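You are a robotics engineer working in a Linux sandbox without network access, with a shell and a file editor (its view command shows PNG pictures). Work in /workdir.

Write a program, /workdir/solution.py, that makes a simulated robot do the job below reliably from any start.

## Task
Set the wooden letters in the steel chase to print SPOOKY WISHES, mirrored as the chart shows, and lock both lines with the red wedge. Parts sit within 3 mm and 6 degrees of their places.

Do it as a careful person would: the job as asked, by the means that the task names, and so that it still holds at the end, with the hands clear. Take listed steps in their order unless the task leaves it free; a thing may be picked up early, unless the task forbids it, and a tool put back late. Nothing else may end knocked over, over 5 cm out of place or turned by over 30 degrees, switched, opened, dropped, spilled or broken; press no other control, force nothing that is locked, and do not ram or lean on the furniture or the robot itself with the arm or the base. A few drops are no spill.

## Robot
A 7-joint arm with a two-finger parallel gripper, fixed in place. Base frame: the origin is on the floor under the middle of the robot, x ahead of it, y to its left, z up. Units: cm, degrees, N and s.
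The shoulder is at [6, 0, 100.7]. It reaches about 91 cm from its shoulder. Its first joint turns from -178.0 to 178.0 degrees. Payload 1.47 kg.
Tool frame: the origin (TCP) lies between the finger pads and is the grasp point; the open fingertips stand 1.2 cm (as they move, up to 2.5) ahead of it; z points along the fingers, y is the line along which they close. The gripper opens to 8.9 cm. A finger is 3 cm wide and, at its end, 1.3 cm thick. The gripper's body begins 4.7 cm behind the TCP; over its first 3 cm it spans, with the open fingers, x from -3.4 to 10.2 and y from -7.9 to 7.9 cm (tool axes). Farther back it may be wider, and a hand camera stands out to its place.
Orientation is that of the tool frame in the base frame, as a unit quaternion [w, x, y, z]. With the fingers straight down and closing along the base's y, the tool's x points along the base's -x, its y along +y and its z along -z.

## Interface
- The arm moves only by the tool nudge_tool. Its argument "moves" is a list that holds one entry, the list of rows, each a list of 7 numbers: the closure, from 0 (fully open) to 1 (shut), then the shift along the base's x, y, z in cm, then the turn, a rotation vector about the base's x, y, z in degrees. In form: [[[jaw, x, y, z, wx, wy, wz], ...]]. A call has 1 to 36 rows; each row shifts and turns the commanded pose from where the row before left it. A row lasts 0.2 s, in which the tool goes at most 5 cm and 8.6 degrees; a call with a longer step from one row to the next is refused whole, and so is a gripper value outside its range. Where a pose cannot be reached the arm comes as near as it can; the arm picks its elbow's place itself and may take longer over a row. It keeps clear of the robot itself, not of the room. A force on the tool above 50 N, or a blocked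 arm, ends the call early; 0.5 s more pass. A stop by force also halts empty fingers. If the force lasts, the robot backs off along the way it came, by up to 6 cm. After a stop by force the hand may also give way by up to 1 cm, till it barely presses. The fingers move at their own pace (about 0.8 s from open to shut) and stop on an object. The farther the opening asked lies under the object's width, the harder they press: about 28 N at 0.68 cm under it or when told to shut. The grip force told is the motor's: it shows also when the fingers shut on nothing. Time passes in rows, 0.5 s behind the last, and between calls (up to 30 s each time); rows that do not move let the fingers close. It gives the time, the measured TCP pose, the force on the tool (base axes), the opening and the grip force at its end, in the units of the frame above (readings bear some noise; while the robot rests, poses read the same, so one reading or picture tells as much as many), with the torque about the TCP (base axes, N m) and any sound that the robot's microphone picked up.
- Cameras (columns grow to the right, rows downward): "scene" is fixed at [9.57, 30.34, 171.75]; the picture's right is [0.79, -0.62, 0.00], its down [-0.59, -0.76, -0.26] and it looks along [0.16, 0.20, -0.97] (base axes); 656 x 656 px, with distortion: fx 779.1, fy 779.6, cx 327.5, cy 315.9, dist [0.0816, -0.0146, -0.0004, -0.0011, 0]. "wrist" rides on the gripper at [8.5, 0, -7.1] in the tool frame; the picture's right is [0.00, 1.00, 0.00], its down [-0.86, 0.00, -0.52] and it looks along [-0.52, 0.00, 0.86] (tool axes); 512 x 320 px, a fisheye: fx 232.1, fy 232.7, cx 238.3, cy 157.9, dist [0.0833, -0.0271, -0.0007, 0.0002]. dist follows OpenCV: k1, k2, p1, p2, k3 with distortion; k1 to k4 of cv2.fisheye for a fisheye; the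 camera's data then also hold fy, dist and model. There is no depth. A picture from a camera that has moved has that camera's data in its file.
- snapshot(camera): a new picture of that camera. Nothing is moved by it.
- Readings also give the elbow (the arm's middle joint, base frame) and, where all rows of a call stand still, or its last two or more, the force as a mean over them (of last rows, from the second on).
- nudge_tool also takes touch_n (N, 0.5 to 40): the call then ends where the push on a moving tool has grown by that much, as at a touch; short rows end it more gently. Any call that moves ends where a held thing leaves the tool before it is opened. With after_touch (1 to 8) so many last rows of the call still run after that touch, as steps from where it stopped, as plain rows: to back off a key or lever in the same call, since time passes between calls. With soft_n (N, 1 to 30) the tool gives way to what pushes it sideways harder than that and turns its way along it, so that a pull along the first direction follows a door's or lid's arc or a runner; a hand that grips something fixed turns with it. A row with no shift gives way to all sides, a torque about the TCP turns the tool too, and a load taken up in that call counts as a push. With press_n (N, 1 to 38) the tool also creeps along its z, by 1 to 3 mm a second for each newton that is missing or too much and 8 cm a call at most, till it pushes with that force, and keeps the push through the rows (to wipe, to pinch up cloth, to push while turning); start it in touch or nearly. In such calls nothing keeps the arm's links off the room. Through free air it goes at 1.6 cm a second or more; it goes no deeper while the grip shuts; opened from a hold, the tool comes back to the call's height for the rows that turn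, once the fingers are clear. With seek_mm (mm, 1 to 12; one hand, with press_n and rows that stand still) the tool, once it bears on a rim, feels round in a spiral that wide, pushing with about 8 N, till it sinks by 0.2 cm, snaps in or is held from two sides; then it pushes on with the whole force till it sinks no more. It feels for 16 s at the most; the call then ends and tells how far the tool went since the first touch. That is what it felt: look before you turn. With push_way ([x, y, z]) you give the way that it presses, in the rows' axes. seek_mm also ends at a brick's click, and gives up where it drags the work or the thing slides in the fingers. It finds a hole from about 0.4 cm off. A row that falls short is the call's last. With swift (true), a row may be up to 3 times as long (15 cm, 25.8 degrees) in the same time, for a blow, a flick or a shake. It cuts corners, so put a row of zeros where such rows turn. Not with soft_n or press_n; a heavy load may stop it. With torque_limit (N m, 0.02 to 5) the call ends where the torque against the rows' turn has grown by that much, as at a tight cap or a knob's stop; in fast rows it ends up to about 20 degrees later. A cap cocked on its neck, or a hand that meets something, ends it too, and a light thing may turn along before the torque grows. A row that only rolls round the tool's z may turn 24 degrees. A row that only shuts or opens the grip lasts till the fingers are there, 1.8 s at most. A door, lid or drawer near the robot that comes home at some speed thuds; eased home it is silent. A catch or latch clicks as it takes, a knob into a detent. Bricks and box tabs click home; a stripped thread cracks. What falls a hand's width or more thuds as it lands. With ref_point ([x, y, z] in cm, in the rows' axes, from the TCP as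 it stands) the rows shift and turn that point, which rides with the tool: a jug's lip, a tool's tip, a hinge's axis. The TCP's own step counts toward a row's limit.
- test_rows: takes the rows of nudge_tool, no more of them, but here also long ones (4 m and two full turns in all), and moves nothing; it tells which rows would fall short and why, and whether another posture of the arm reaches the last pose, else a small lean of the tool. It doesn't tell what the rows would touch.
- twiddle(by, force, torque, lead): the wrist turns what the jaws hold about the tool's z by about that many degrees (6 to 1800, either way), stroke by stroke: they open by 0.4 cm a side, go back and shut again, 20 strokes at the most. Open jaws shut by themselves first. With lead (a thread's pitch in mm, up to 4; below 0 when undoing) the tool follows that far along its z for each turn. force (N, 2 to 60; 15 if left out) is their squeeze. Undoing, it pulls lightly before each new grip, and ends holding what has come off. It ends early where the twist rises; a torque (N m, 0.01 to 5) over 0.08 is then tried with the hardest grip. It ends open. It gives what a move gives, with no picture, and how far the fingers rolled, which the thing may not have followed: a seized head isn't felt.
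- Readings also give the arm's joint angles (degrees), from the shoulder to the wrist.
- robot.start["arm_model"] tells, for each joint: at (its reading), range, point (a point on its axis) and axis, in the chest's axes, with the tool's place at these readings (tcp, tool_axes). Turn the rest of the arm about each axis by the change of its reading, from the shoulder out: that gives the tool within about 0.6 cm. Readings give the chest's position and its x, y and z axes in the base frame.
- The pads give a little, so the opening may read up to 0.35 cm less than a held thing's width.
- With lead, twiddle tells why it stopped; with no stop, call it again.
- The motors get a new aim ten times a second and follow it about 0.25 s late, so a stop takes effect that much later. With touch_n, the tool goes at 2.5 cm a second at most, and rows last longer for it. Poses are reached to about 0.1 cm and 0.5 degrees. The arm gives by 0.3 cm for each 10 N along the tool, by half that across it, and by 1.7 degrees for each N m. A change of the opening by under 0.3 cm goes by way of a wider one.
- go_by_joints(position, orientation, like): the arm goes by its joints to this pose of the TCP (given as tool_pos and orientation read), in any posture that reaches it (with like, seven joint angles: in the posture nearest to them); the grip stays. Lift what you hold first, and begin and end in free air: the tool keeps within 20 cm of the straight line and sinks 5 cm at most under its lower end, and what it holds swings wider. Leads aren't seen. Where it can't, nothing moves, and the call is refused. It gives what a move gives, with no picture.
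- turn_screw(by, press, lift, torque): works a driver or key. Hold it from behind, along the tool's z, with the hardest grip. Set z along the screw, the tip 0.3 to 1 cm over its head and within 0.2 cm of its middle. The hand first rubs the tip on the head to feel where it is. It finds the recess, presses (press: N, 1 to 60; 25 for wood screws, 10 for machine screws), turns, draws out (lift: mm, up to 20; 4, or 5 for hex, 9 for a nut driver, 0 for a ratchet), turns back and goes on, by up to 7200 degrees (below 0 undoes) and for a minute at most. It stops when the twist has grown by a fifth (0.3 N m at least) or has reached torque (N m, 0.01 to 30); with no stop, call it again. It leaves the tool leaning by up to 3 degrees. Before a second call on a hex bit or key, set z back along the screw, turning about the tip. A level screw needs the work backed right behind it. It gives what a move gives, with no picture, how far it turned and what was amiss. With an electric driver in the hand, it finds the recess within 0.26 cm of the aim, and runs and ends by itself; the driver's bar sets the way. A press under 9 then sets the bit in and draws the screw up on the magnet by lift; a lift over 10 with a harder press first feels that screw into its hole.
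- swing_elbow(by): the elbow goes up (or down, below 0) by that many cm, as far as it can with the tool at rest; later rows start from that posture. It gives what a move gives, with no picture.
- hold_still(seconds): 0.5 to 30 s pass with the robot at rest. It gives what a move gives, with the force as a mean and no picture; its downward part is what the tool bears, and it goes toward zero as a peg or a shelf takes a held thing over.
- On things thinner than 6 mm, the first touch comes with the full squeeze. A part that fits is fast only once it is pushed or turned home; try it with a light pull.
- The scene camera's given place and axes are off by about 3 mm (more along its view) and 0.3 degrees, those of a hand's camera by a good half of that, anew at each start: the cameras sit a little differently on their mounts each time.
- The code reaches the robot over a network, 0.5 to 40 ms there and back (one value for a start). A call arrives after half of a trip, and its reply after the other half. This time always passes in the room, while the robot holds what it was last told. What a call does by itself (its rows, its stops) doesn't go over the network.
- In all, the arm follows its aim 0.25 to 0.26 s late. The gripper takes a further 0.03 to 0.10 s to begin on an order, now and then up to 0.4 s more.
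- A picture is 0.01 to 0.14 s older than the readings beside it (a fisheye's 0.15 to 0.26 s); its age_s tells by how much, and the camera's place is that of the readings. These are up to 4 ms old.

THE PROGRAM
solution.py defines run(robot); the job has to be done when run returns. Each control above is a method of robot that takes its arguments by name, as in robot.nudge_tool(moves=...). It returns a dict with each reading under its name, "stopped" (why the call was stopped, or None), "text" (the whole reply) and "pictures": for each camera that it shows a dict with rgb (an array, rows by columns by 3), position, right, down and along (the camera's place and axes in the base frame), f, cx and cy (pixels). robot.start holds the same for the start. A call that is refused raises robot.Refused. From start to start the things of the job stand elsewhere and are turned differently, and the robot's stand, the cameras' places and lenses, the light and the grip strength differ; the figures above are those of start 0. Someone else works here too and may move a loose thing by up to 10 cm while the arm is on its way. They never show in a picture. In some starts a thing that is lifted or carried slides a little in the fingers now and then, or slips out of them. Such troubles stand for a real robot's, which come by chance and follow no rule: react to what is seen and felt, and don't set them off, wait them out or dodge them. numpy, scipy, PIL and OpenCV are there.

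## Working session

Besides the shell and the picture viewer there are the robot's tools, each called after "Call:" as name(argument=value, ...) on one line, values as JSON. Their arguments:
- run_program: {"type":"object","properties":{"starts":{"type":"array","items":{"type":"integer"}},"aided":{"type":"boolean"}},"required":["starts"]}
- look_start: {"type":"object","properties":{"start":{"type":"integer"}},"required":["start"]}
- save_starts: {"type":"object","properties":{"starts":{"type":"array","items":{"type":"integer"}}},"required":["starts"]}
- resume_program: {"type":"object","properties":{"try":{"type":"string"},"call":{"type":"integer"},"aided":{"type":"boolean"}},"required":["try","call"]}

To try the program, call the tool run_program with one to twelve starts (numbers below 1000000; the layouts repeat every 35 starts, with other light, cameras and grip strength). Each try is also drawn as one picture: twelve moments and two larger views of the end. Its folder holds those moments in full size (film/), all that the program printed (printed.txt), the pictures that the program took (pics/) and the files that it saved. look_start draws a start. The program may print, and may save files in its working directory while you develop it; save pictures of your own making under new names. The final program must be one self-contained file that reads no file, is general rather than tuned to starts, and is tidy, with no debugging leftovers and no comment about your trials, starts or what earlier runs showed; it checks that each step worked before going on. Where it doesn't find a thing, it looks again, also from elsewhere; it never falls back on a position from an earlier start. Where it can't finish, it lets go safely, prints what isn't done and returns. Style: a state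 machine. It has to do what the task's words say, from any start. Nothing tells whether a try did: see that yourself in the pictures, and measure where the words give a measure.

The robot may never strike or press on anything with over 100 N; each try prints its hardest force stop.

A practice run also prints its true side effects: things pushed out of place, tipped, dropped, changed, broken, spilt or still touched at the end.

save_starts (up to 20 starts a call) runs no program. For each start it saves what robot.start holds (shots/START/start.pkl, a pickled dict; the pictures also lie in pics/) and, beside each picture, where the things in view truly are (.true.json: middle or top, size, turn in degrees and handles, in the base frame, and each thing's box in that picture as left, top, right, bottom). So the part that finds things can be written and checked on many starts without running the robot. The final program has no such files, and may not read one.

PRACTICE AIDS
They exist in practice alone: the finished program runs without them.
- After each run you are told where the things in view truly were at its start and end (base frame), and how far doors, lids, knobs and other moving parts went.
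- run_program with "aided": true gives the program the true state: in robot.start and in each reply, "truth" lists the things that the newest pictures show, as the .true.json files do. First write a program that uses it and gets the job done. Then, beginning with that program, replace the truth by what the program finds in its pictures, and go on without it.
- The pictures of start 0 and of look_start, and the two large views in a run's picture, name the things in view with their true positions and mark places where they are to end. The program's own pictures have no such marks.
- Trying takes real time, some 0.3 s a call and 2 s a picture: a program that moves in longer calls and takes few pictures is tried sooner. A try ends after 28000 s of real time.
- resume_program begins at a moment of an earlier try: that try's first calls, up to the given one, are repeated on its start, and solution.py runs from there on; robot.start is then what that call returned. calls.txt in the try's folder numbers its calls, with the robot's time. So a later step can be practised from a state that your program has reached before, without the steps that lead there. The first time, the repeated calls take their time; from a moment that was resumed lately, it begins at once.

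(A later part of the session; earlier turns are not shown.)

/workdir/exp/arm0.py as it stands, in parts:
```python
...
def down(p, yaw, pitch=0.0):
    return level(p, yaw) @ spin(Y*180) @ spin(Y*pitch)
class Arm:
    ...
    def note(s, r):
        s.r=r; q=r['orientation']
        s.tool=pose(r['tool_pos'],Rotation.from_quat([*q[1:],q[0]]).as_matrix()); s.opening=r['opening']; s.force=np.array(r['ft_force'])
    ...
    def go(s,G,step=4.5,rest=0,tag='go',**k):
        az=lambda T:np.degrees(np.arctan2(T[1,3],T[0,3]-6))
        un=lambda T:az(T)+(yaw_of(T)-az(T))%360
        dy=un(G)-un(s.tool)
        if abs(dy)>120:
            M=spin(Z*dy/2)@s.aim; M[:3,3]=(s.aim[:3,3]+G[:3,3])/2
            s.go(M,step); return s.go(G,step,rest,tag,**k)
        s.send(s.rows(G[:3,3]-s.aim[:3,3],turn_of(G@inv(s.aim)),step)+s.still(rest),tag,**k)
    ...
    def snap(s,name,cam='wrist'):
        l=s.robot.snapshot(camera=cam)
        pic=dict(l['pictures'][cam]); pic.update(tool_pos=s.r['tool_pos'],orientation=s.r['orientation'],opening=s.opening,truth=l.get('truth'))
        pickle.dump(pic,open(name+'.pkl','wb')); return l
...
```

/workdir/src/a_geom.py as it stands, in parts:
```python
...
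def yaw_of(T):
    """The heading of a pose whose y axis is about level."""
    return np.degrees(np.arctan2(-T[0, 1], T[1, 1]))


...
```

View /workdir/v/a.png

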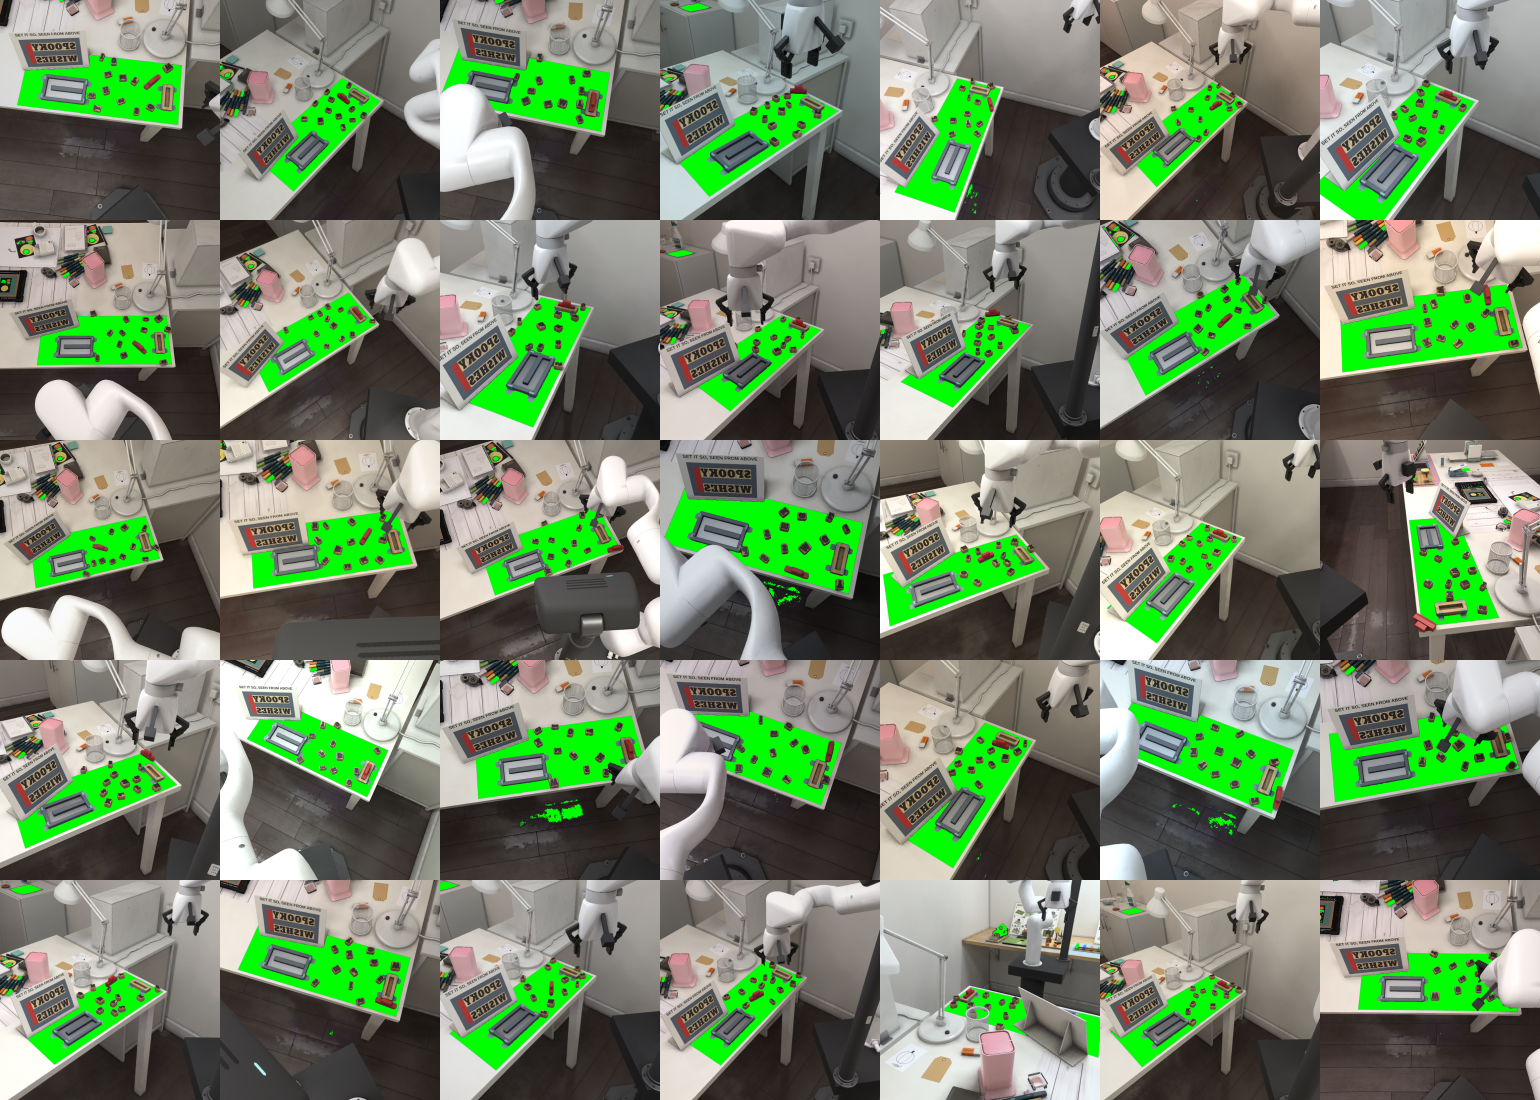

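```bash
cd /workdir; grep -c DOWN runs/008_start0/printed.txt; python3 - <<'EOF'
import json
for s in range(35):
    t=json.load(open(f'shots/{s}/pics/000_scene.true.json'))['things']
    w=[x for x in t if 'wedge' in x['name']][0]; print(s,w['centre'],w['tilt'],w['foot_top_z'],[ (x['name'],x['tilt'],x['foot_top_z']) for x in t if 'letter' in x['name'] and (x['tilt'] or x['foot_top_z'][0]!=75)],end=' | ')
EOF
cat > exp/e4.py <<'EOF'
def proj(c,P):
    d=np.asarray(P,float)-c['position']
    x=d@c['right']; y=d@c['down']; z=d@c['along']; k=c['dist']
    x,y=x/z,y/z; r2=x*x+y*y; s=1+r2*(k[0]+r2*(k[1]+r2*k[4]))
    return np.stack([c['f']*x*s+c['cx'],c['fy']*y*s+c['cy']],-1),(z>0)&(r2<1)
def run(robot):
    a=Arm(robot)
    print(a.r['joint angles'],a.r['elbow'])
    if abs(a.r['joint angles'][2])>20:
        r=robot.swing_elbow(by=40); a.note(r); print(r['text']); a.aim=a.tool.copy()
    c=robot.start['pictures']['scene']; lg=np.log(cv2.GaussianBlur(c['rgb'],(0,0),1.5).astype(np.float32)+8); lum=lg.mean(2)
    hi=lum>np.percentile(lum,70); ch=lg-np.median(lg[hi]-lum[hi][:,None],0); A=ch[...,0]-ch[...,1]; B=ch[...,2]-ch[...,1]
    m=((A>.05)&(B>.17)&(B>A)).astype(np.uint8)
    g=np.arange(-95,96.); P=np.stack([*np.meshgrid(g,g),np.full((191,191),75.)],-1)
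    uv,ok=proj(c,P); o=cv2.remap(m,uv[...,0].astype(np.float32),uv[...,1].astype(np.float32),cv2.INTER_NEAREST)*ok
    o=cv2.morphologyEx(o.astype(np.uint8),cv2.MORPH_CLOSE,np.ones((5,5)))
    lab,n=ndimage.label(o); Q=P[lab==np.bincount(lab[lab>0]).argmax()][:,:2]
    (cx,cy),(w,h),ang=cv2.minAreaRect(Q.astype(np.float32))
    if w<h: ang+=90
    print('mat',cx,cy,w,h,ang)
    az=np.degrees(np.arctan2(cy,cx-6)); yaw=min((ang+90,ang-90),key=lambda y:abs((y-az)%360-180))
    e=np.array([np.cos(np.radians(ang)),np.sin(np.radians(ang)),0]); C=np.array([cx,cy,0.])
    if (a.tool[:3,3]-C)@e>0: e=-e
    def view(p,yaw,pitch,name):
        G=down([0,0,0],yaw,pitch); G[:3,3]=p-G[:3,:3]@[8.5,0,-7.1]
        a.go(G,rest=3,tag=name); print(a.r['joint angles']); a.snap(name)
    a.go(down([*a.tool[:2,3],101],yaw_of(a.tool)))
    for i,k in enumerate((-14,0,14)): view(C+k*e+Z*109,yaw,22,'s%d'%i)
    n=np.array([-np.cos(np.radians(yaw)),-np.sin(np.radians(yaw)),0])
    for i,k in enumerate((16,0,-16)): view(C+k*e+Z*103.5-2*n,yaw,15,'t%d'%i)
EOF
cat src/a_geom.py exp/arm0.py exp/e4.py > solution.py
```

```text
14
0 [44.2, 48.1, 77.0] 0 [75.0, 79.0] [] | 1 [57.4, 40.9, 77.0] 0 [75.0, 79.0] [] | 2 [55.5, 36.4, 77.4] 0 [75.4, 79.4] [] | 3 [65.5, 3.5, 77.0] 0 [75.0, 79.0] [] | 4 [41.2, 39.4, 77.0] 0 [75.0, 79.0] [] | 5 [35.1, 42.2, 77.0] 0 [75.0, 79.0] [] | 6 [55.5, 36.4, 77.4] 0 [75.4, 79.4] [] | 7 [32.9, 41.5, 77.0] 0 [75.0, 79.0] [] | 8 [52.0, 32.9, 77.4] 0 [75.4, 79.4] [] | 9 [44.9, 25.8, 77.4] 0 [75.4, 79.4] [] | 10 [48.4, 22.3, 77.4] 0 [75.4, 79.4] [] | 11 [58.0, 27.4, 77.0] 0 [75.0, 79.0] [] | 12 [37.1, 39.4, 77.0] 0 [75.0, 79.0] [] | 13 [53.5, 32.3, 77.0] 0 [75.0, 79.0] [] | 14 [30.3, 57.5, 77.0] 0 [75.0, 79.0] [] | 15 [36.3, 39.6, 77.0] 0 [75.0, 79.0] [] | 16 [43.3, 13.6, 77.0] 0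 [75.0, 79.0] [] | 17 [20.0, 39.2, 77.0] 0 [75.0, 79.0] [] | 18 [26.7, 50.8, 77.0] 0 [75.0, 79.0] [] | 19 [44.9, 39.9, 77.4] 0 [75.4, 79.4] [] | 20 [41.3, 23.0, 75.8] 90 [75.0, 76.6] [] | 21 [55.2, 37.4, 77.0] 0 [75.0, 79.0] [] | 22 [41.4, 43.5, 77.4] 0 [75.4, 79.4] [] | 23 [44.9, 39.9, 77.4] 0 [75.4, 79.4] [] | 24 [66.8, 38.5, 77.0] 0 [75.0, 79.0] [] | 25 [45.6, 40.5, 77.0] 0 [75.0, 79.0] [] | 26 [55.8, 22.6, 77.0] 0 [75.0, 79.0] [] | 27 [48.2, 39.8, 77.0] 0 [75.0, 79.0] [] | 28 [51.3, 50.0, 77.0] 0 [75.0, 79.0] [] | 29 [33.2, 28.2, 77.0] 0 [75.0, 79.0] [] | 30 [33.8, 43.4, 77.0] 0 [75.0, 79.0] [] | 31 [34.6, 44.1, 77.0] 0 [75.0, 79.0] [] | 32 [65.0, -13.5, 77.4] 0 [75.4, 79.4] [] | 33 [52.0, 32.9, 77.4] 0 [75.4, 79.4] [] | 34 [50.6, 41.5, 77.0] 0 [75.0, 79.0] [] | 
```

Call:
run_program(starts=[1,3,4,5,15,19,20,22,25,26,29,32], aided=true)

```text
start 1: the program ran to its end; ended at 18 s after 15 calls; force stops 0; side effects: none; picture: runs/010_start1/film.png
truly, at the start (base frame, cm): letter s block middle [66.2, 36.9, 76.2], turned -122.0 degrees; letter p block middle [40.5, 42.7, 76.2], turned -87.0 degrees; letter o block middle [50.9, 48.8, 76.2], turned 150.0 degrees; letter o block middle [57.6, 46.9, 76.2], turned 147.0 degrees; letter k block middle [46.8, 32.3, 76.2], turned -120.0 degrees; letter y block middle [46.7, 60.6, 76.2], turned -7.0 degrees; letter w block middle [44.9, 53.0, 76.2], turned 3.0 degrees; letter i block middle [44.4, 37.9, 76.2], turned 174.0 degrees; letter s block middle [55.7, 54.9, 76.2], turned 50.0 degrees; letter h block middle [47.0, 44.1, 76.2], turned 8.0 degrees; letter e block middle [50.8, 37.3, 76.2], turned 40.0 degrees; letter s block middle [62.6, 48.6, 76.2], turned 51.0 degrees; locking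 wedge middle [57.4, 40.9, 77.0], turned -50.0 degrees
truly, at the end (base frame, cm): letter s block middle [66.2, 36.9, 76.2], turned -122.0 degrees; letter p block middle [40.5, 42.7, 76.2], turned -87.0 degrees; letter o block middle [50.9, 48.8, 76.2], turned 150.0 degrees; letter o block middle [57.6, 46.9, 76.2], turned 147.0 degrees; letter k block middle [46.8, 32.3, 76.2], turned -120.0 degrees; letter y block middle [46.7, 60.6, 76.2], turned -7.0 degrees; letter w block middle [44.9, 53.0, 76.2], turned 3.0 degrees; letter i block middle [44.4, 37.9, 76.2], turned 174.0 degrees; letter s block middle [55.7, 54.9, 76.2], turned 50.0 degrees; letter h block middle [47.0, 44.1, 76.2], turned 8.0 degrees; letter e block middle [50.8, 37.3, 76.2], turned 40.0 degrees; letter s block middle [62.6, 48.6, 76.2], turned 51.0 degrees; locking wedge middle [57.4, 40.9, 77.0], turned -50.0 degrees; pen pot middle [62.6, 60.5, 79.9], turned 135.0 degrees; desk lamp middle [81.6, 59.7, 97.8], turned 135.0 degrees; desk lamp switch middle [73.2, 57.9, 77.2], slid to -0.0 (shut 0.0, open 0.2)
truly, parts that move: desk lamp switch slides from 0 (shut) to 2 (open) mm: -0 at the start, -0 to -0 on the way, -0 at the end; swing lid turns from 0 (shut) to 80 (open) degrees: 0 at the start, 0 to 0 on the way, 0 at the end
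[72.0, 55.9, -105.8, 107.6, 52.9, 92.6, 138.6] [18.08, 20.55, 118.29]
time: 1.6
tool_pos: [53.47, -2.04, 99.81]
orientation: [0.0, 0.0, 1.0, 0.0]
ft_force: [-0.4, -0.6, -0.5]
wrist_torque: [0.0, -0.03, 0.0]
opening: 8.88
grasp_force: 0.1
joint angles: [87.5, 7.1, -93.1, 111.8, 7.6, 68.7, 171.5]
elbow: [11.41, 3.04, 129.67]
out of reach, approached as far as the arm can: row 1
chest position: [0.08, 0.04, 100.66]
chest axes: [[1.0, 0.0, 0.0], [0.0, 1.0, 0.0], [0.0, 0.0, 1.0]]
mat 42.00000762939453 51.999996185302734 24.041629791259766 60.81117630004883 135.0
go uvz [ 75.19 -22.17  26.  ] err [-0.04 -0.18  0.  ] yaw 45.0 F [-0.3 -0.   0.2] M [ 0.03 -0.03 -0.03] op 8.88 0.0  2.5 [] 
go uvz [59.02 -9.6  25.13] err [-0.05 -0.05  0.01] yaw 157.7 F [ 0.6 -0.1  0.4] M [0.07 0.01 0.  ] op 8.88 0.0  6.0 [] 
s0 uvz [42.75  2.63 24.3 ] err [-0.15 -0.27  0.07] yaw -90.0 F [-0.3 -0.1 -0.3] M [0.04 0.   0.  ] op 8.88 0.0  10.2 [] 
[144.2, -29.2, -92.0, 114.1, -42.0, 47.7, 25.3]
s1 uvz [28.84  2.65 24.36] err [-0.06 -0.24  0.13] yaw -90.0 F [-0.2  0.2 -0.2] M [ 0.02  0.01 -0.01] op 8.88 0.0  12.2 [] 
[166.0, -25.2, -99.0, 110.8, -42.7, 49.7, 40.4]
s2 uvz [22.97  2.67 24.45] err [0. 0. 0.] yaw -90.1 F [-0.1  0.6  0.3] M [0.   0.   0.01] op 8.88 0.1  13.3 [] 
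[175.3, -42.0, -91.8, 104.8, -61.5, 64.2, 55.1]
t0 uvz [22.93  2.65 24.43] err [0. 0. 0.] yaw -90.0 F [-0.4  0.2 -0.5] M [-0.01 -0.   -0.01] op 8.88 0.1  14.1 [] 
[175.3, -41.9, -91.8, 104.9, -61.5, 64.1, 55.0]
t1 uvz [28.86 -0.19 19.48] err [-0.05  0.06  0.04] yaw -90.0 F [-0.1 -0.  -0.4] M [0.01 0.   0.02] op 8.88 0.1  15.7 [] 
[164.8, -44.7, -90.4, 112.7, -59.1, 63.6, 50.4]
t2 uvz [44.81 -0.33 19.34] err [-0.1  -0.08 -0.1 ] yaw -90.0 F [-0.3 -0.1  0.4] M [0.04 0.01 0.02] op 8.88 0.0  17.7 [] 
[143.7, -49.7, -86.5, 115.3, -60.0, 63.5, 33.5]

start 3: the program ran to its end; ended at 17 s after 14 calls; force stops 0; side effects: none; picture: runs/010_start3/film.png
truly, at the start (base frame, cm): letter s block middle [66.2, 10.1, 76.2], turned 140.0 degrees; letter p block middle [45.8, 25.9, 76.2], turned -8.0 degrees; letter o block middle [67.9, 15.2, 76.2], turned 83.0 degrees; letter o block middle [48.3, 34.8, 76.2], turned 88.0 degrees; letter k block middle [48.4, 11.2, 76.2], turned 127.0 degrees; letter y block middle [55.2, 29.3, 76.2], turned -4.0 degrees; letter w block middle [59.7, 20.0, 76.2], turned 134.0 degrees; letter i block middle [61.0, 14.5, 76.2], turned 69.0 degrees; letter s block middle [48.4, 20.8, 76.2], turned -87.0 degrees; letter h block middle [67.2, 28.3, 76.2], turned -151.0 degrees; letter e block middle [60.4, 28.3, 76.2], turned 42.0 degrees; letter s block middle [66.7, 21.3, 76.2], turned -120.0 degrees; locking wedge middle [65.5, 3.5, 77.0], turned 133.0 degrees; type chart middle [68.4, 51.6, 83.1], turned -81.0 degrees
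truly, at the end (base frame, cm): letter s block middle [66.2, 10.1, 76.2], turned 140.0 degrees; letter p block middle [45.8, 25.9, 76.2], turned -8.0 degrees; letter o block middle [67.9, 15.2, 76.2], turned 83.0 degrees; letter o block middle [48.3, 34.8, 76.2], turned 88.0 degrees; letter k block middle [48.4, 11.2, 76.2], turned 127.0 degrees; letter y block middle [55.2, 29.3, 76.2], turned -4.0 degrees; letter w block middle [59.7, 20.0, 76.2], turned 134.0 degrees; letter i block middle [61.0, 14.5, 76.2], turned 69.0 degrees; letter s block middle [48.4, 20.8, 76.2], turned -87.0 degrees; letter h block middle [67.2, 28.3, 76.2], turned -151.0 degrees; letter e block middle [60.4, 28.3, 76.2], turned 42.0 degrees; letter s block middle [66.7, 21.3, 76.2], turned -120.0 degrees; locking wedge middle [65.5, 3.5, 77.0], turned 133.0 degrees; type chart middle [68.4, 51.6, 83.1], turned -81.0 degrees; pen pot middle [77.0, 23.5, 79.9], turned 90.0 degrees; swing lid middle [91.9, 37.6, 88.7], turned to 0.0 degrees (shut 0.0, open 80.0)
truly, parts that move: swing lid turns from 0 (shut) to 80 (open) degrees: 0 at the start, 0 to 0 on the way, 0 at the end; desk lamp switch slides from 0 (shut) to 2 (open) mm: -0 at the start, -0 to -0 on the way, -0 at the end
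[49.1, 1.4, 0.0, 94.8, 0.0, 83.9, -130.9] [10.0, 4.89, 129.77]
mat 58.0 33.0 60.0 24.0 90.0
go uvz [36.96 -6.03 25.91] err [ 0.28 -0.14 -0.09] yaw 45.0 F [ 0.1  1.  -0.7] M [-0.03 -0.03 -0.02] op 8.88 0.0  1.4 [] 
go uvz [38.55  3.31 25.22] err [0.18 0.15 0.1 ] yaw -45.0 F [-0.7 -0.4  0.9] M [ 0.01 -0.01  0.02] op 8.88 0.0  4.3 [] 
s0 uvz [40.09 12.1  24.36] err [ 0.02 -0.11  0.13] yaw -134.9 F [-0.6 -0.1 -0.1] M [-0.03  0.01 -0.03] op 8.88 0.0  7.8 [] 
[66.8, 28.1, -22.1, 82.7, -7.4, 56.3, 51.6]
s1 uvz [50.14  2.44 24.28] err [0.18 0.14 0.05] yaw -134.9 F [0.3 0.1 0.1] M [-0.01  0.04 -0.02] op 8.88 0.2  9.8 [] 
[63.6, 7.9, -25.5, 110.0, -14.2, 46.4, 46.9]
s2 uvz [60.01 -7.67 24.23] err [ 0.15 -0.08 -0.  ] yaw -134.9 F [-0.2  0.2  0.4] M [0.01 0.01 0.01] op 8.88 0.1  11.7 [] 
[60.9, -8.9, -34.9, 127.3, -21.9, 41.9, 39.3]
t0 uvz [ 58.99 -11.5   19.37] err [-0.05 -0.27 -0.07] yaw -134.9 F [-0.1 -0.6  0.3] M [0.02 0.04 0.06] op 8.88 0.0  13.2 [] 
[60.1, -9.8, -36.0, 133.8, -18.0, 41.5, 35.9]
t1 uvz [47.99  0.11 19.36] err [ 0.26  0.03 -0.08] yaw -134.9 F [ 0.6 -0.4 -0.3] M [-0.01 -0.    0.03] op 8.88 0.1  15.2 [] 
[65.4, 9.1, -26.6, 114.8, -7.7, 45.6, 44.3]
t2 uvz [36.29 11.07 19.28] err [-0.13 -0.32 -0.16] yaw -134.9 F [ 0.5 -0.4  0.4] M [-0.01  0.01  0.01] op 8.88 0.1  17.1 [] 
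[69.1, 31.6, -22.6, 83.7, 0.0, 56.9, 50.4]

start 4: the program ran to its end; ended at 17 s after 15 calls; force stops 0; side effects: none; picture: runs/010_start4/film.png
truly, at the start (base frame, cm): letter s block middle [59.2, 40.7, 76.2], turned -114.0 degrees; letter p block middle [45.9, 66.0, 76.2], turned 166.0 degrees; letter o block middle [41.4, 51.4, 76.2], turned 144.0 degrees; letter o block middle [45.4, 44.2, 76.2], turned -44.0 degrees; letter k block middle [57.1, 47.2, 76.2], turned 129.0 degrees; letter y block middle [36.2, 53.4, 76.2], turned 75.0 degrees; letter w block middle [51.4, 33.6, 76.2], turned -92.0 degrees; letter i block middle [49.9, 46.9, 76.2], turned -120.0 degrees; letter s block middle [29.6, 52.0, 76.2], turned 115.0 degrees; letter h block middle [40.9, 58.8, 76.2], turned 148.0 degrees; letter e block middle [33.7, 48.8, 76.2], turned -168.0 degrees; letter s block middle [34.6, 62.0, 76.2], turned 175.0 degrees; locking wedge middle [41.2, 39.4, 77.0], turned -106.0 degrees
truly, at the end (base frame, cm): letter s block middle [59.2, 40.7, 76.2], turned -114.0 degrees; letter p block middle [45.9, 66.0, 76.2], turned 166.0 degrees; letter o block middle [41.4, 51.4, 76.2], turned 144.0 degrees; letter o block middle [45.4, 44.2, 76.2], turned -44.0 degrees; letter k block middle [57.1, 47.2, 76.2], turned 129.0 degrees; letter y block middle [36.2, 53.4, 76.2], turned 75.0 degrees; letter w block middle [51.4, 33.6, 76.2], turned -92.0 degrees; letter i block middle [49.9, 46.9, 76.2], turned -120.0 degrees; letter s block middle [29.6, 52.0, 76.2], turned 115.0 degrees; letter h block middle [40.9, 58.8, 76.2], turned 148.0 degrees; letter e block middle [33.7, 48.8, 76.2], turned -168.0 degrees; letter s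 block middle [34.6, 62.0, 76.2], turned 175.0 degrees; locking wedge middle [41.2, 39.4, 77.0], turned -106.0 degrees; pen pot middle [55.5, 67.5, 79.9], turned 135.0 degrees; desk lamp middle [74.6, 66.8, 97.8], turned 135.0 degrees; desk lamp switch middle [66.2, 65.0, 77.2], slid to -0.0 (shut 0.0, open 0.2)
truly, parts that move: desk lamp switch slides from 0 (shut) to 2 (open) mm: -0 at the start, -0 to -0 on the way, -0 at the end; swing lid turns from 0 (shut) to 80 (open) degrees: 0 at the start, 0 to 0 on the way, 0 at the end
[56.3, -38.8, -36.9, 122.4, -22.0, 90.3, -154.1] [0.3, -14.28, 126.5]
time: 1.3
tool_pos: [39.19, 1.25, 108.86]
orientation: [-0.001, 0.0, 1.0, 0.0]
ft_force: [0.9, 1.2, 0.3]
wrist_torque: [0.01, -0.06, 0.02]
opening: 8.85
grasp_force: 0.0
joint angles: [23.7, -29.6, -15.8, 123.4, -7.7, 85.4, -169.5]
elbow: [-2.86, -5.41, 128.43]
out of reach, approached as far as the arm can: row 1
chest position: [0.12, -0.0, 100.69]
chest axes: [[1.0, 0.0, 0.0], [0.0, 1.0, 0.0], [0.0, 0.0, 1.0]]
mat 35.04710006713867 59.03248596191406 26.283100128173828 61.16263961791992 135.90938186645508
go uvz [ 62.85 -29.69  26.2 ] err [0.05 0.06 0.2 ] yaw 45.0 F [-0.1  0.1  1. ] M [ 0.02  0.04 -0.04] op 8.85 0.1  2.9 [] 
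go uvz [ 47.91 -13.27  25.24] err [-0.04  0.02  0.12] yaw -22.2 F [0.2 0.4 0.1] M [ 0.02 -0.04 -0.01] op 8.85 0.0  5.2 [] 
s0 uvz [33.03  3.22 24.2 ] err [-0.07  0.04 -0.03] yaw -89.1 F [-0.5 -1.1  0.4] M [-0.    0.01  0.  ] op 8.85 0.0  8.1 [] 
[31.1, 5.7, 22.3, 114.1, -7.3, 38.9, 11.7]
s1 uvz [19.22  2.96 24.  ] err [ 0.12  0.   -0.23] yaw -89.1 F [-0.5  0.2 -0.3] M [-0.01  0.03  0.  ] op 8.85 0.0  10.0 [] 
[43.0, 13.0, 26.3, 105.3, -19.7, 44.0, 33.7]
s2 uvz [ 5.11  2.76 24.31] err [0.01 0.03 0.08] yaw -89.1 F [-0.6 -0.4 -0.2] M [-0.01  0.04 -0.01] op 8.85 0.0  12.0 [] 
[59.4, 27.2, 26.6, 85.3, -30.1, 54.9, 49.8]
t0 uvz [ 3.22 -0.39 19.6 ] err [0.07 0.06 0.16] yaw -89.0 F [0.8 1.1 1. ] M [ 0.    0.   -0.03] op 8.85 0.1  13.5 [] 
[60.9, 30.8, 27.6, 85.6, -27.4, 57.4, 50.9]
t1 uvz [19.21 -0.04 19.27] err [ 0.06  0.16 -0.17] yaw -89.0 F [-0.1 -0.1  0.2] M [0.01 0.01 0.01] op 8.85 0.0  15.4 [] 
[42.2, 14.7, 27.9, 108.6, -17.6, 45.9, 33.4]
t2 uvz [35.09  0.4  19.39] err [-0.06  0.34 -0.05] yaw -89.0 F [ 0.1 -0.6  0.1] M [-0.01  0.01 -0.02] op 8.85 0.1  17.4 [] 
[27.8, 6.7, 23.6, 118.2, -6.2, 41.0, 9.1]

start 5: the program ran to its end; ended at 15 s after 14 calls; force stops 0; side effects: none; picture: runs/010_start5/film.png
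truly, at the start (base frame, cm): letter s block middle [34.6, 65.0, 76.2], turned 17.0 degrees; letter p block middle [18.8, 48.1, 76.2], turned 61.0 degrees; letter o block middle [15.4, 51.8, 76.2], turned 69.0 degrees; letter o block middle [48.9, 44.9, 76.2], turned -108.0 degrees; letter k block middle [41.5, 46.5, 76.2], turned -118.0 degrees; letter y block middle [25.5, 62.1, 76.2], turned 112.0 degrees; letter w block middle [35.6, 29.5, 76.2], turned -157.0 degrees; letter i block middle [50.4, 39.5, 76.2], turned -123.0 degrees; letter s block middle [32.9, 35.0, 76.2], turned -173.0 degrees; letter h block middle [33.4, 55.6, 76.2], turned 176.0 degrees; letter e block middle [42.7, 32.2, 76.2], turned -54.0 degrees; letter s block middle [26.7, 50.8, 76.2], turned -95.0 degrees; locking wedge middle [35.1, 42.2, 77.0], turned -146.0 degrees; pen pot middle [44.9, 64.0, 79.9], turned 135.0 degrees; desk lamp middle [63.9, 63.2, 97.8], turned 135.0 degrees; desk lamp switch middle [55.5, 61.4, 77.2], slid to -0.0 (shut 0.0, open 0.2)
truly, at the end (base frame, cm): letter s block middle [34.6, 65.0, 76.2], turned 17.0 degrees; letter p block middle [18.8, 48.1, 76.2], turned 61.0 degrees; letter o block middle [15.4, 51.8, 76.2], turned 69.0 degrees; letter o block middle [48.9, 44.9, 76.2], turned -108.0 degrees; letter k block middle [41.5, 46.5, 76.2], turned -118.0 degrees; letter y block middle [25.5, 62.1, 76.2], turned 112.0 degrees; letter w block middle [35.6, 29.5, 76.2], turned -157.0 degrees; letter i block middle [50.4, 39.5, 76.2], turned -123.0 degrees; letter s block middle [32.9, 35.0, 76.2], turned -173.0 degrees; letter h block middle [33.4, 55.6, 76.2], turned 176.0 degrees; letter e block middle [42.7, 32.2, 76.2], turned -54.0 degrees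; letter s block middle [26.7, 50.8, 76.2], turned -95.0 degrees; locking wedge middle [35.1, 42.2, 77.0], turned -146.0 degrees; pen pot middle [44.9, 64.0, 79.9], turned 135.0 degrees; desk lamp middle [63.9, 63.2, 97.8], turned 135.0 degrees; desk lamp switch middle [55.5, 61.4, 77.2], slid to -0.0 (shut 0.0, open 0.2)
truly, parts that move: desk lamp switch slides from 0 (shut) to 2 (open) mm: -0 at the start, -0 to -0 on the way, -0 at the end; swing lid turns from 0 (shut) to 80 (open) degrees: 0 at the start, 0 to 0 on the way, 0 at the end
[48.6, -0.5, 2.4, 102.3, 0.0, 78.2, -129.0] [9.3, 4.07, 130.11]
mat 25.0000057220459 56.5 23.334524154663086 60.10407257080078 135.0
go uvz [35.26 -6.8  26.1 ] err [ 0.01 -0.15  0.1 ] yaw 45.0 F [-0.8 -0.8  0.2] M [ 0.04  0.02 -0.05] op 8.89 0.0  1.0 [] 
go uvz [31.42 -6.35 25.16] err [-0.05 -0.05  0.04] yaw -22.3 F [-0.4 -0.6  0.5] M [-0.01  0.01  0.04] op 8.89 0.0  3.3 [] 
s0 uvz [27.75 -6.1  24.28] err [ 0.05 -0.16  0.05] yaw -90.0 F [1.1 0.2 0.6] M [ 0.01  0.   -0.02] op 8.89 0.1  6.2 [] 
[47.0, -9.8, 13.9, 130.5, -5.8, 37.9, 20.0]
s1 uvz [13.76 -6.07 24.1 ] err [ 0.06 -0.12 -0.13] yaw -90.0 F [-0.1 -0.6 -0.4] M [-0.01 -0.01 -0.02] op 8.89 0.1  8.2 [] 
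[52.2, 1.8, 25.2, 117.7, -18.0, 43.2, 43.4]
s2 uvz [-0.3  -6.09 24.13] err [-0.01 -0.15 -0.1 ] yaw -90.0 F [-0.1  0.4  0.3] M [-0.02 -0.01 -0.01] op 8.89 0.0  10.1 [] 
[67.6, 20.3, 26.1, 94.3, -30.2, 55.1, 60.9]
t0 uvz [-2.41 -9.16 19.16] err [-0.11 -0.06 -0.28] yaw -89.9 F [-1.3  0.3 -0.2] M [-0.01  0.03  0.04] op 8.89 0.1  11.6 [] 
[69.2, 24.8, 27.4, 94.1, -27.4, 56.1, 62.2]
t1 uvz [13.87 -9.28 19.59] err [ 0.17 -0.18  0.15] yaw -89.9 F [-0.5 -0.4 -0.1] M [-0.01 -0.03  0.  ] op 8.89 0.1  13.6 [] 
[52.5, 2.7, 26.0, 121.8, -13.7, 43.8, 42.2]
t2 uvz [29.71 -9.37 19.73] err [ 0.   -0.28  0.29] yaw -89.9 F [-0.1  0.2  0.6] M [ 0.02 -0.01 -0.01] op 8.89 0.0  15.5 [] 
[44.1, -10.3, 15.0, 135.9, -1.6, 39.3, 15.3]

start 15: the program ran to its end; ended at 15 s after 14 calls; force stops 0; side effects: none; picture: runs/010_start15/film.png
truly, at the start (base frame, cm): letter s block middle [47.8, 38.7, 76.2], turned 92.0 degrees; letter p block middle [31.0, 43.2, 76.2], turned -128.0 degrees; letter o block middle [38.7, 47.9, 76.2], turned 168.0 degrees; letter o block middle [31.2, 29.9, 76.2], turned 174.0 degrees; letter k block middle [27.4, 34.8, 76.2], turned 60.0 degrees; letter y block middle [23.8, 54.1, 76.2], turned 162.0 degrees; letter w block middle [25.2, 45.4, 76.2], turned 19.0 degrees; letter i block middle [31.0, 55.5, 76.2], turned 161.0 degrees; letter s block middle [18.5, 46.6, 76.2], turned 88.0 degrees; letter h block middle [28.2, 58.9, 76.2], turned -55.0 degrees; letter e block middle [21.6, 38.4, 76.2], turned 43.0 degrees; letter s block middle [39.1, 33.4, 76.2], turned 21.0 degrees; locking wedge middle [36.3, 39.6, 77.0], turned 94.0 degrees; pen pot middle [44.9, 56.9, 79.9], turned 135.0 degrees; desk lamp middle [63.9, 56.2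, 97.8], turned 135.0 degrees; desk lamp switch middle [55.5, 54.4, 77.2], slid to -0.0 (shut 0.0, open 0.2)
truly, at the end (base frame, cm): letter s block middle [47.8, 38.7, 76.2], turned 92.0 degrees; letter p block middle [31.0, 43.2, 76.2], turned -128.0 degrees; letter o block middle [38.7, 47.9, 76.2], turned 168.0 degrees; letter o block middle [31.2, 29.9, 76.2], turned 174.0 degrees; letter k block middle [27.4, 34.8, 76.2], turned 60.0 degrees; letter y block middle [23.8, 54.1, 76.2], turned 162.0 degrees; letter w block middle [25.2, 45.4, 76.2], turned 19.0 degrees; letter i block middle [31.0, 55.5, 76.2], turned 161.0 degrees; letter s block middle [18.5, 46.6, 76.2], turned 88.0 degrees; letter h block middle [28.2, 58.9, 76.2], turned -55.0 degrees; letter e block middle [21.6, 38.4, 76.2], turned 43.0 degrees; letter s block middle [39.1, 33.4, 76.2], turned 21.0 degrees; locking wedge middle [36.3, 39.6, 77.0], turned 94.0 degrees; pen pot middle [44.9, 56.9, 79.9], turned 135.0 degrees; desk lamp middle [63.9, 56.2, 97.8], turned 135.0 degrees; desk lamp switch middle [55.5, 54.4, 77.2], slid to -0.0 (shut 0.0, open 0.2)
truly, parts that move: desk lamp switch slides from 0 (shut) to 2 (open) mm: -0 at the start, -0 to -0 on the way, -0 at the end; swing lid turns from 0 (shut) to 80 (open) degrees: 0 at the start, 0 to 0 on the way, 0 at the end
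[45.4, -8.6, 1.3, 118.6, 0.2, 70.0, -133.3] [6.56, 0.67, 130.44]
mat 24.500001907348633 49.0 23.334524154663086 60.10407257080078 135.0
go uvz [ 38.79 -10.92  26.07] err [-0.16 -0.09  0.07] yaw 45.0 F [ 0.8 -0.3  0.2] M [-0.01 -0.02  0.  ] op 8.87 0.0  0.8 [] 
go uvz [ 35.49 -11.22  25.1 ] err [-0.31 -0.01 -0.02] yaw -22.8 F [ 0.5  0.5 -0.7] M [ 0.05  0.02 -0.01] op 8.87 0.0  3.2 [] 
s0 uvz [ 32.44 -11.82  24.17] err [-0.21 -0.22 -0.06] yaw -90.0 F [0.1 0.9 0.2] M [-0.01 -0.   -0.02] op 8.87 0.1  6.1 [] 
[34.1, -24.7, 21.7, 142.8, 7.5, 38.8, 5.7]
s1 uvz [ 18.5  -12.02  24.18] err [-0.16 -0.42 -0.05] yaw -90.0 F [ 0.4 -0.1  0.7] M [-0.    0.01 -0.03] op 8.87 0.0  8.0 [] 
[33.2, -16.9, 40.6, 132.9, 0.1, 40.7, 29.4]
s2 uvz [  4.62 -11.5   24.27] err [-0.03  0.1   0.04] yaw -90.0 F [-0.5  0.2  0.6] M [-0.04 -0.01  0.01] op 8.87 0.0  10.0 [] 
[34.7, 8.8, 58.0, 111.9, -30.4, 51.7, 63.1]
t0 uvz [  2.53 -14.61  19.74] err [-0.12  0.14  0.3 ] yaw -90.2 F [ 0.  -0.1 -0.4] M [-0.01  0.02 -0.01] op 8.87 0.0  11.5 [] 
[39.2, 15.5, 57.5, 112.1, -31.0, 53.6, 67.2]
t1 uvz [ 18.63 -14.93  19.32] err [-0.03 -0.18 -0.12] yaw -90.2 F [ 0.  -0.6  0.5] M [ 0.01 -0.04  0.  ] op 8.87 0.1  13.5 [] 
[30.0, -15.5, 45.4, 136.7, 4.9, 41.5, 27.4]
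t2 uvz [ 34.46 -14.69  19.4 ] err [-0.2   0.06 -0.04] yaw -90.2 F [ 0.1 -0.1 -0.1] M [0.01 0.01 0.02] op 8.87 0.2  15.4 [] 
[29.5, -24.4, 24.3, 147.5, 11.5, 40.6, 0.4]

start 19: the program ran to its end; ended at 18 s after 15 calls; force stops 0; side effects: none; picture: runs/010_start19/film.png
truly, at the start (base frame, cm): letter s block middle [42.6, 59.0, 76.2], turned -49.0 degrees; letter p block middle [26.2, 49.4, 76.2], turned 103.0 degrees; letter o block middle [40.4, 33.9, 76.2], turned 78.0 degrees; letter o block middle [41.1, 51.0, 76.2], turned -74.0 degrees; letter k block middle [51.8, 44.8, 76.2], turned 68.0 degrees; letter y block middle [46.2, 55.1, 76.2], turned -19.0 degrees; letter w block middle [33.4, 44.4, 76.2], turned -130.0 degrees; letter i block middle [32.3, 50.3, 76.2], turned -31.0 degrees; letter s block middle [43.1, 45.5, 76.2], turned 143.0 degrees; letter h block middle [34.1, 65.2, 76.2], turned 64.0 degrees; letter e block middle [26.1, 58.0, 76.2], turned -143.0 degrees; letter s block middle [31.3, 60.2, 76.2], turned -123.0 degrees; locking wedge middle [44.9, 39.9, 77.4], turned -45.0 degrees
truly, at the end (base frame, cm): letter s block middle [42.6, 59.0, 76.2], turned -49.0 degrees; letter p block middle [26.2, 49.4, 76.2], turned 103.0 degrees; letter o block middle [40.4, 33.9, 76.2], turned 78.0 degrees; letter o block middle [41.1, 51.0, 76.2], turned -74.0 degrees; letter k block middle [51.8, 44.8, 76.2], turned 68.0 degrees; letter y block middle [46.2, 55.1, 76.2], turned -19.0 degrees; letter w block middle [33.4, 44.4, 76.2], turned -130.0 degrees; letter i block middle [32.3, 50.3, 76.2], turned -31.0 degrees; letter s block middle [43.1, 45.5, 76.2], turned 143.0 degrees; letter h block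 middle [34.1, 65.2, 76.2], turned 64.0 degrees; letter e block middle [26.1, 58.0, 76.2], turned -143.0 degrees; letter s block middle [31.3, 60.2, 76.2], turned -123.0 degrees; locking wedge middle [44.9, 39.9, 77.4], turned -45.0 degrees; pen pot middle [48.4, 67.5, 79.9], turned 135.0 degrees; desk lamp middle [67.5, 66.8, 97.8], turned 135.0 degrees; desk lamp switch middle [59.1, 65.0, 77.2], slid to -0.0 (shut 0.0, open 0.2)
truly, parts that move: desk lamp switch slides from 0 (shut) to 2 (open) mm: -0 at the start, -0 to -0 on the way, -0 at the end; swing lid turns from 0 (shut) to 80 (open) degrees: 0 at the start, 0 to 0 on the way, 0 at the end
[65.6, -36.5, -34.6, 125.3, -19.8, 86.3, -142.0] [2.97, -13.97, 126.6]
time: 1.1
tool_pos: [37.88, 10.0, 107.11]
orientation: [0.0, 0.0, 1.0, 0.0]
ft_force: [0.0, 0.6, -0.2]
wrist_torque: [0.04, -0.01, -0.01]
opening: 8.89
grasp_force: 0.1
joint angles: [44.4, -30.5, -20.3, 126.0, -10.2, 83.0, -152.0]
elbow: [-0.14, -8.53, 128.34]
out of reach, approached as far as the arm can: row 1
chest position: [-0.04, -0.02, 100.74]
chest axes: [[1.0, 0.0, 0.0], [0.0, 1.0, 0.0], [0.0, 0.0, 1.0]]
mat 28.2500057220459 59.250003814697266 23.334524154663086 60.81117630004883 135.0
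go uvz [ 55.61 -24.47  26.22] err [-0.08  0.03  0.22] yaw 45.0 F [-1.1  1.1  0.4] M [-0.01 -0.01 -0.05] op 8.89 0.2  2.1 [] 
go uvz [ 42.11 -13.22  25.16] err [ 0.23 -0.12  0.04] yaw -22.4 F [ 0.2 -0.8 -0.2] M [-0.    0.01 -0.01] op 8.89 0.1  5.2 [] 
s0 uvz [28.13 -1.74 24.31] err [ 0.07 -0.04  0.08] yaw -89.9 F [ 1.   0.6 -0.6] M [ 0.04 -0.02 -0.01] op 8.89 0.1  8.8 [] 
[41.8, -2.2, 17.5, 122.5, -7.3, 38.4, 19.3]
s1 uvz [14.09 -1.72 24.23] err [ 0.04 -0.02 -0.  ] yaw -89.9 F [-0.4  0.3 -1.1] M [ 0.01  0.02 -0.02] op 8.89 0.1  10.8 [] 
[50.9, 8.9, 24.9, 109.5, -20.7, 44.9, 42.4]
s2 uvz [ 0.2  -1.82 24.26] err [ 0.14 -0.12  0.03] yaw -89.9 F [-0.4 -0.2  0. ] M [ 0.02 -0.02 -0.05] op 8.89 0.0  12.7 [] 
[66.0, 26.4, 26.2, 85.8, -31.6, 57.3, 57.6]
t0 uvz [-1.73 -5.01 19.57] err [ 0.21 -0.16  0.13] yaw -90.1 F [ 0.9  0.5 -0.2] M [-0.01  0.02  0.  ] op 8.89 0.0  14.2 [] 
[67.6, 30.2, 27.4, 86.0, -28.6, 59.0, 58.9]
t1 uvz [14.2  -4.91 19.49] err [ 0.14 -0.06  0.05] yaw -90.0 F [ 0.5  0.5 -0.3] M [ 0.08  0.   -0.01] op 8.89 0.0  16.1 [] 
[48.9, 10.2, 27.6, 113.7, -17.4, 45.5, 41.5]
t2 uvz [30.17 -4.85 19.47] err [0.11 0.   0.03] yaw -90.0 F [ 0.1  0.  -0.4] M [ 0.    0.   -0.03] op 8.89 0.0  18.1 [] 
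[36.8, -1.8, 20.6, 127.6, -4.1, 39.5, 15.2]

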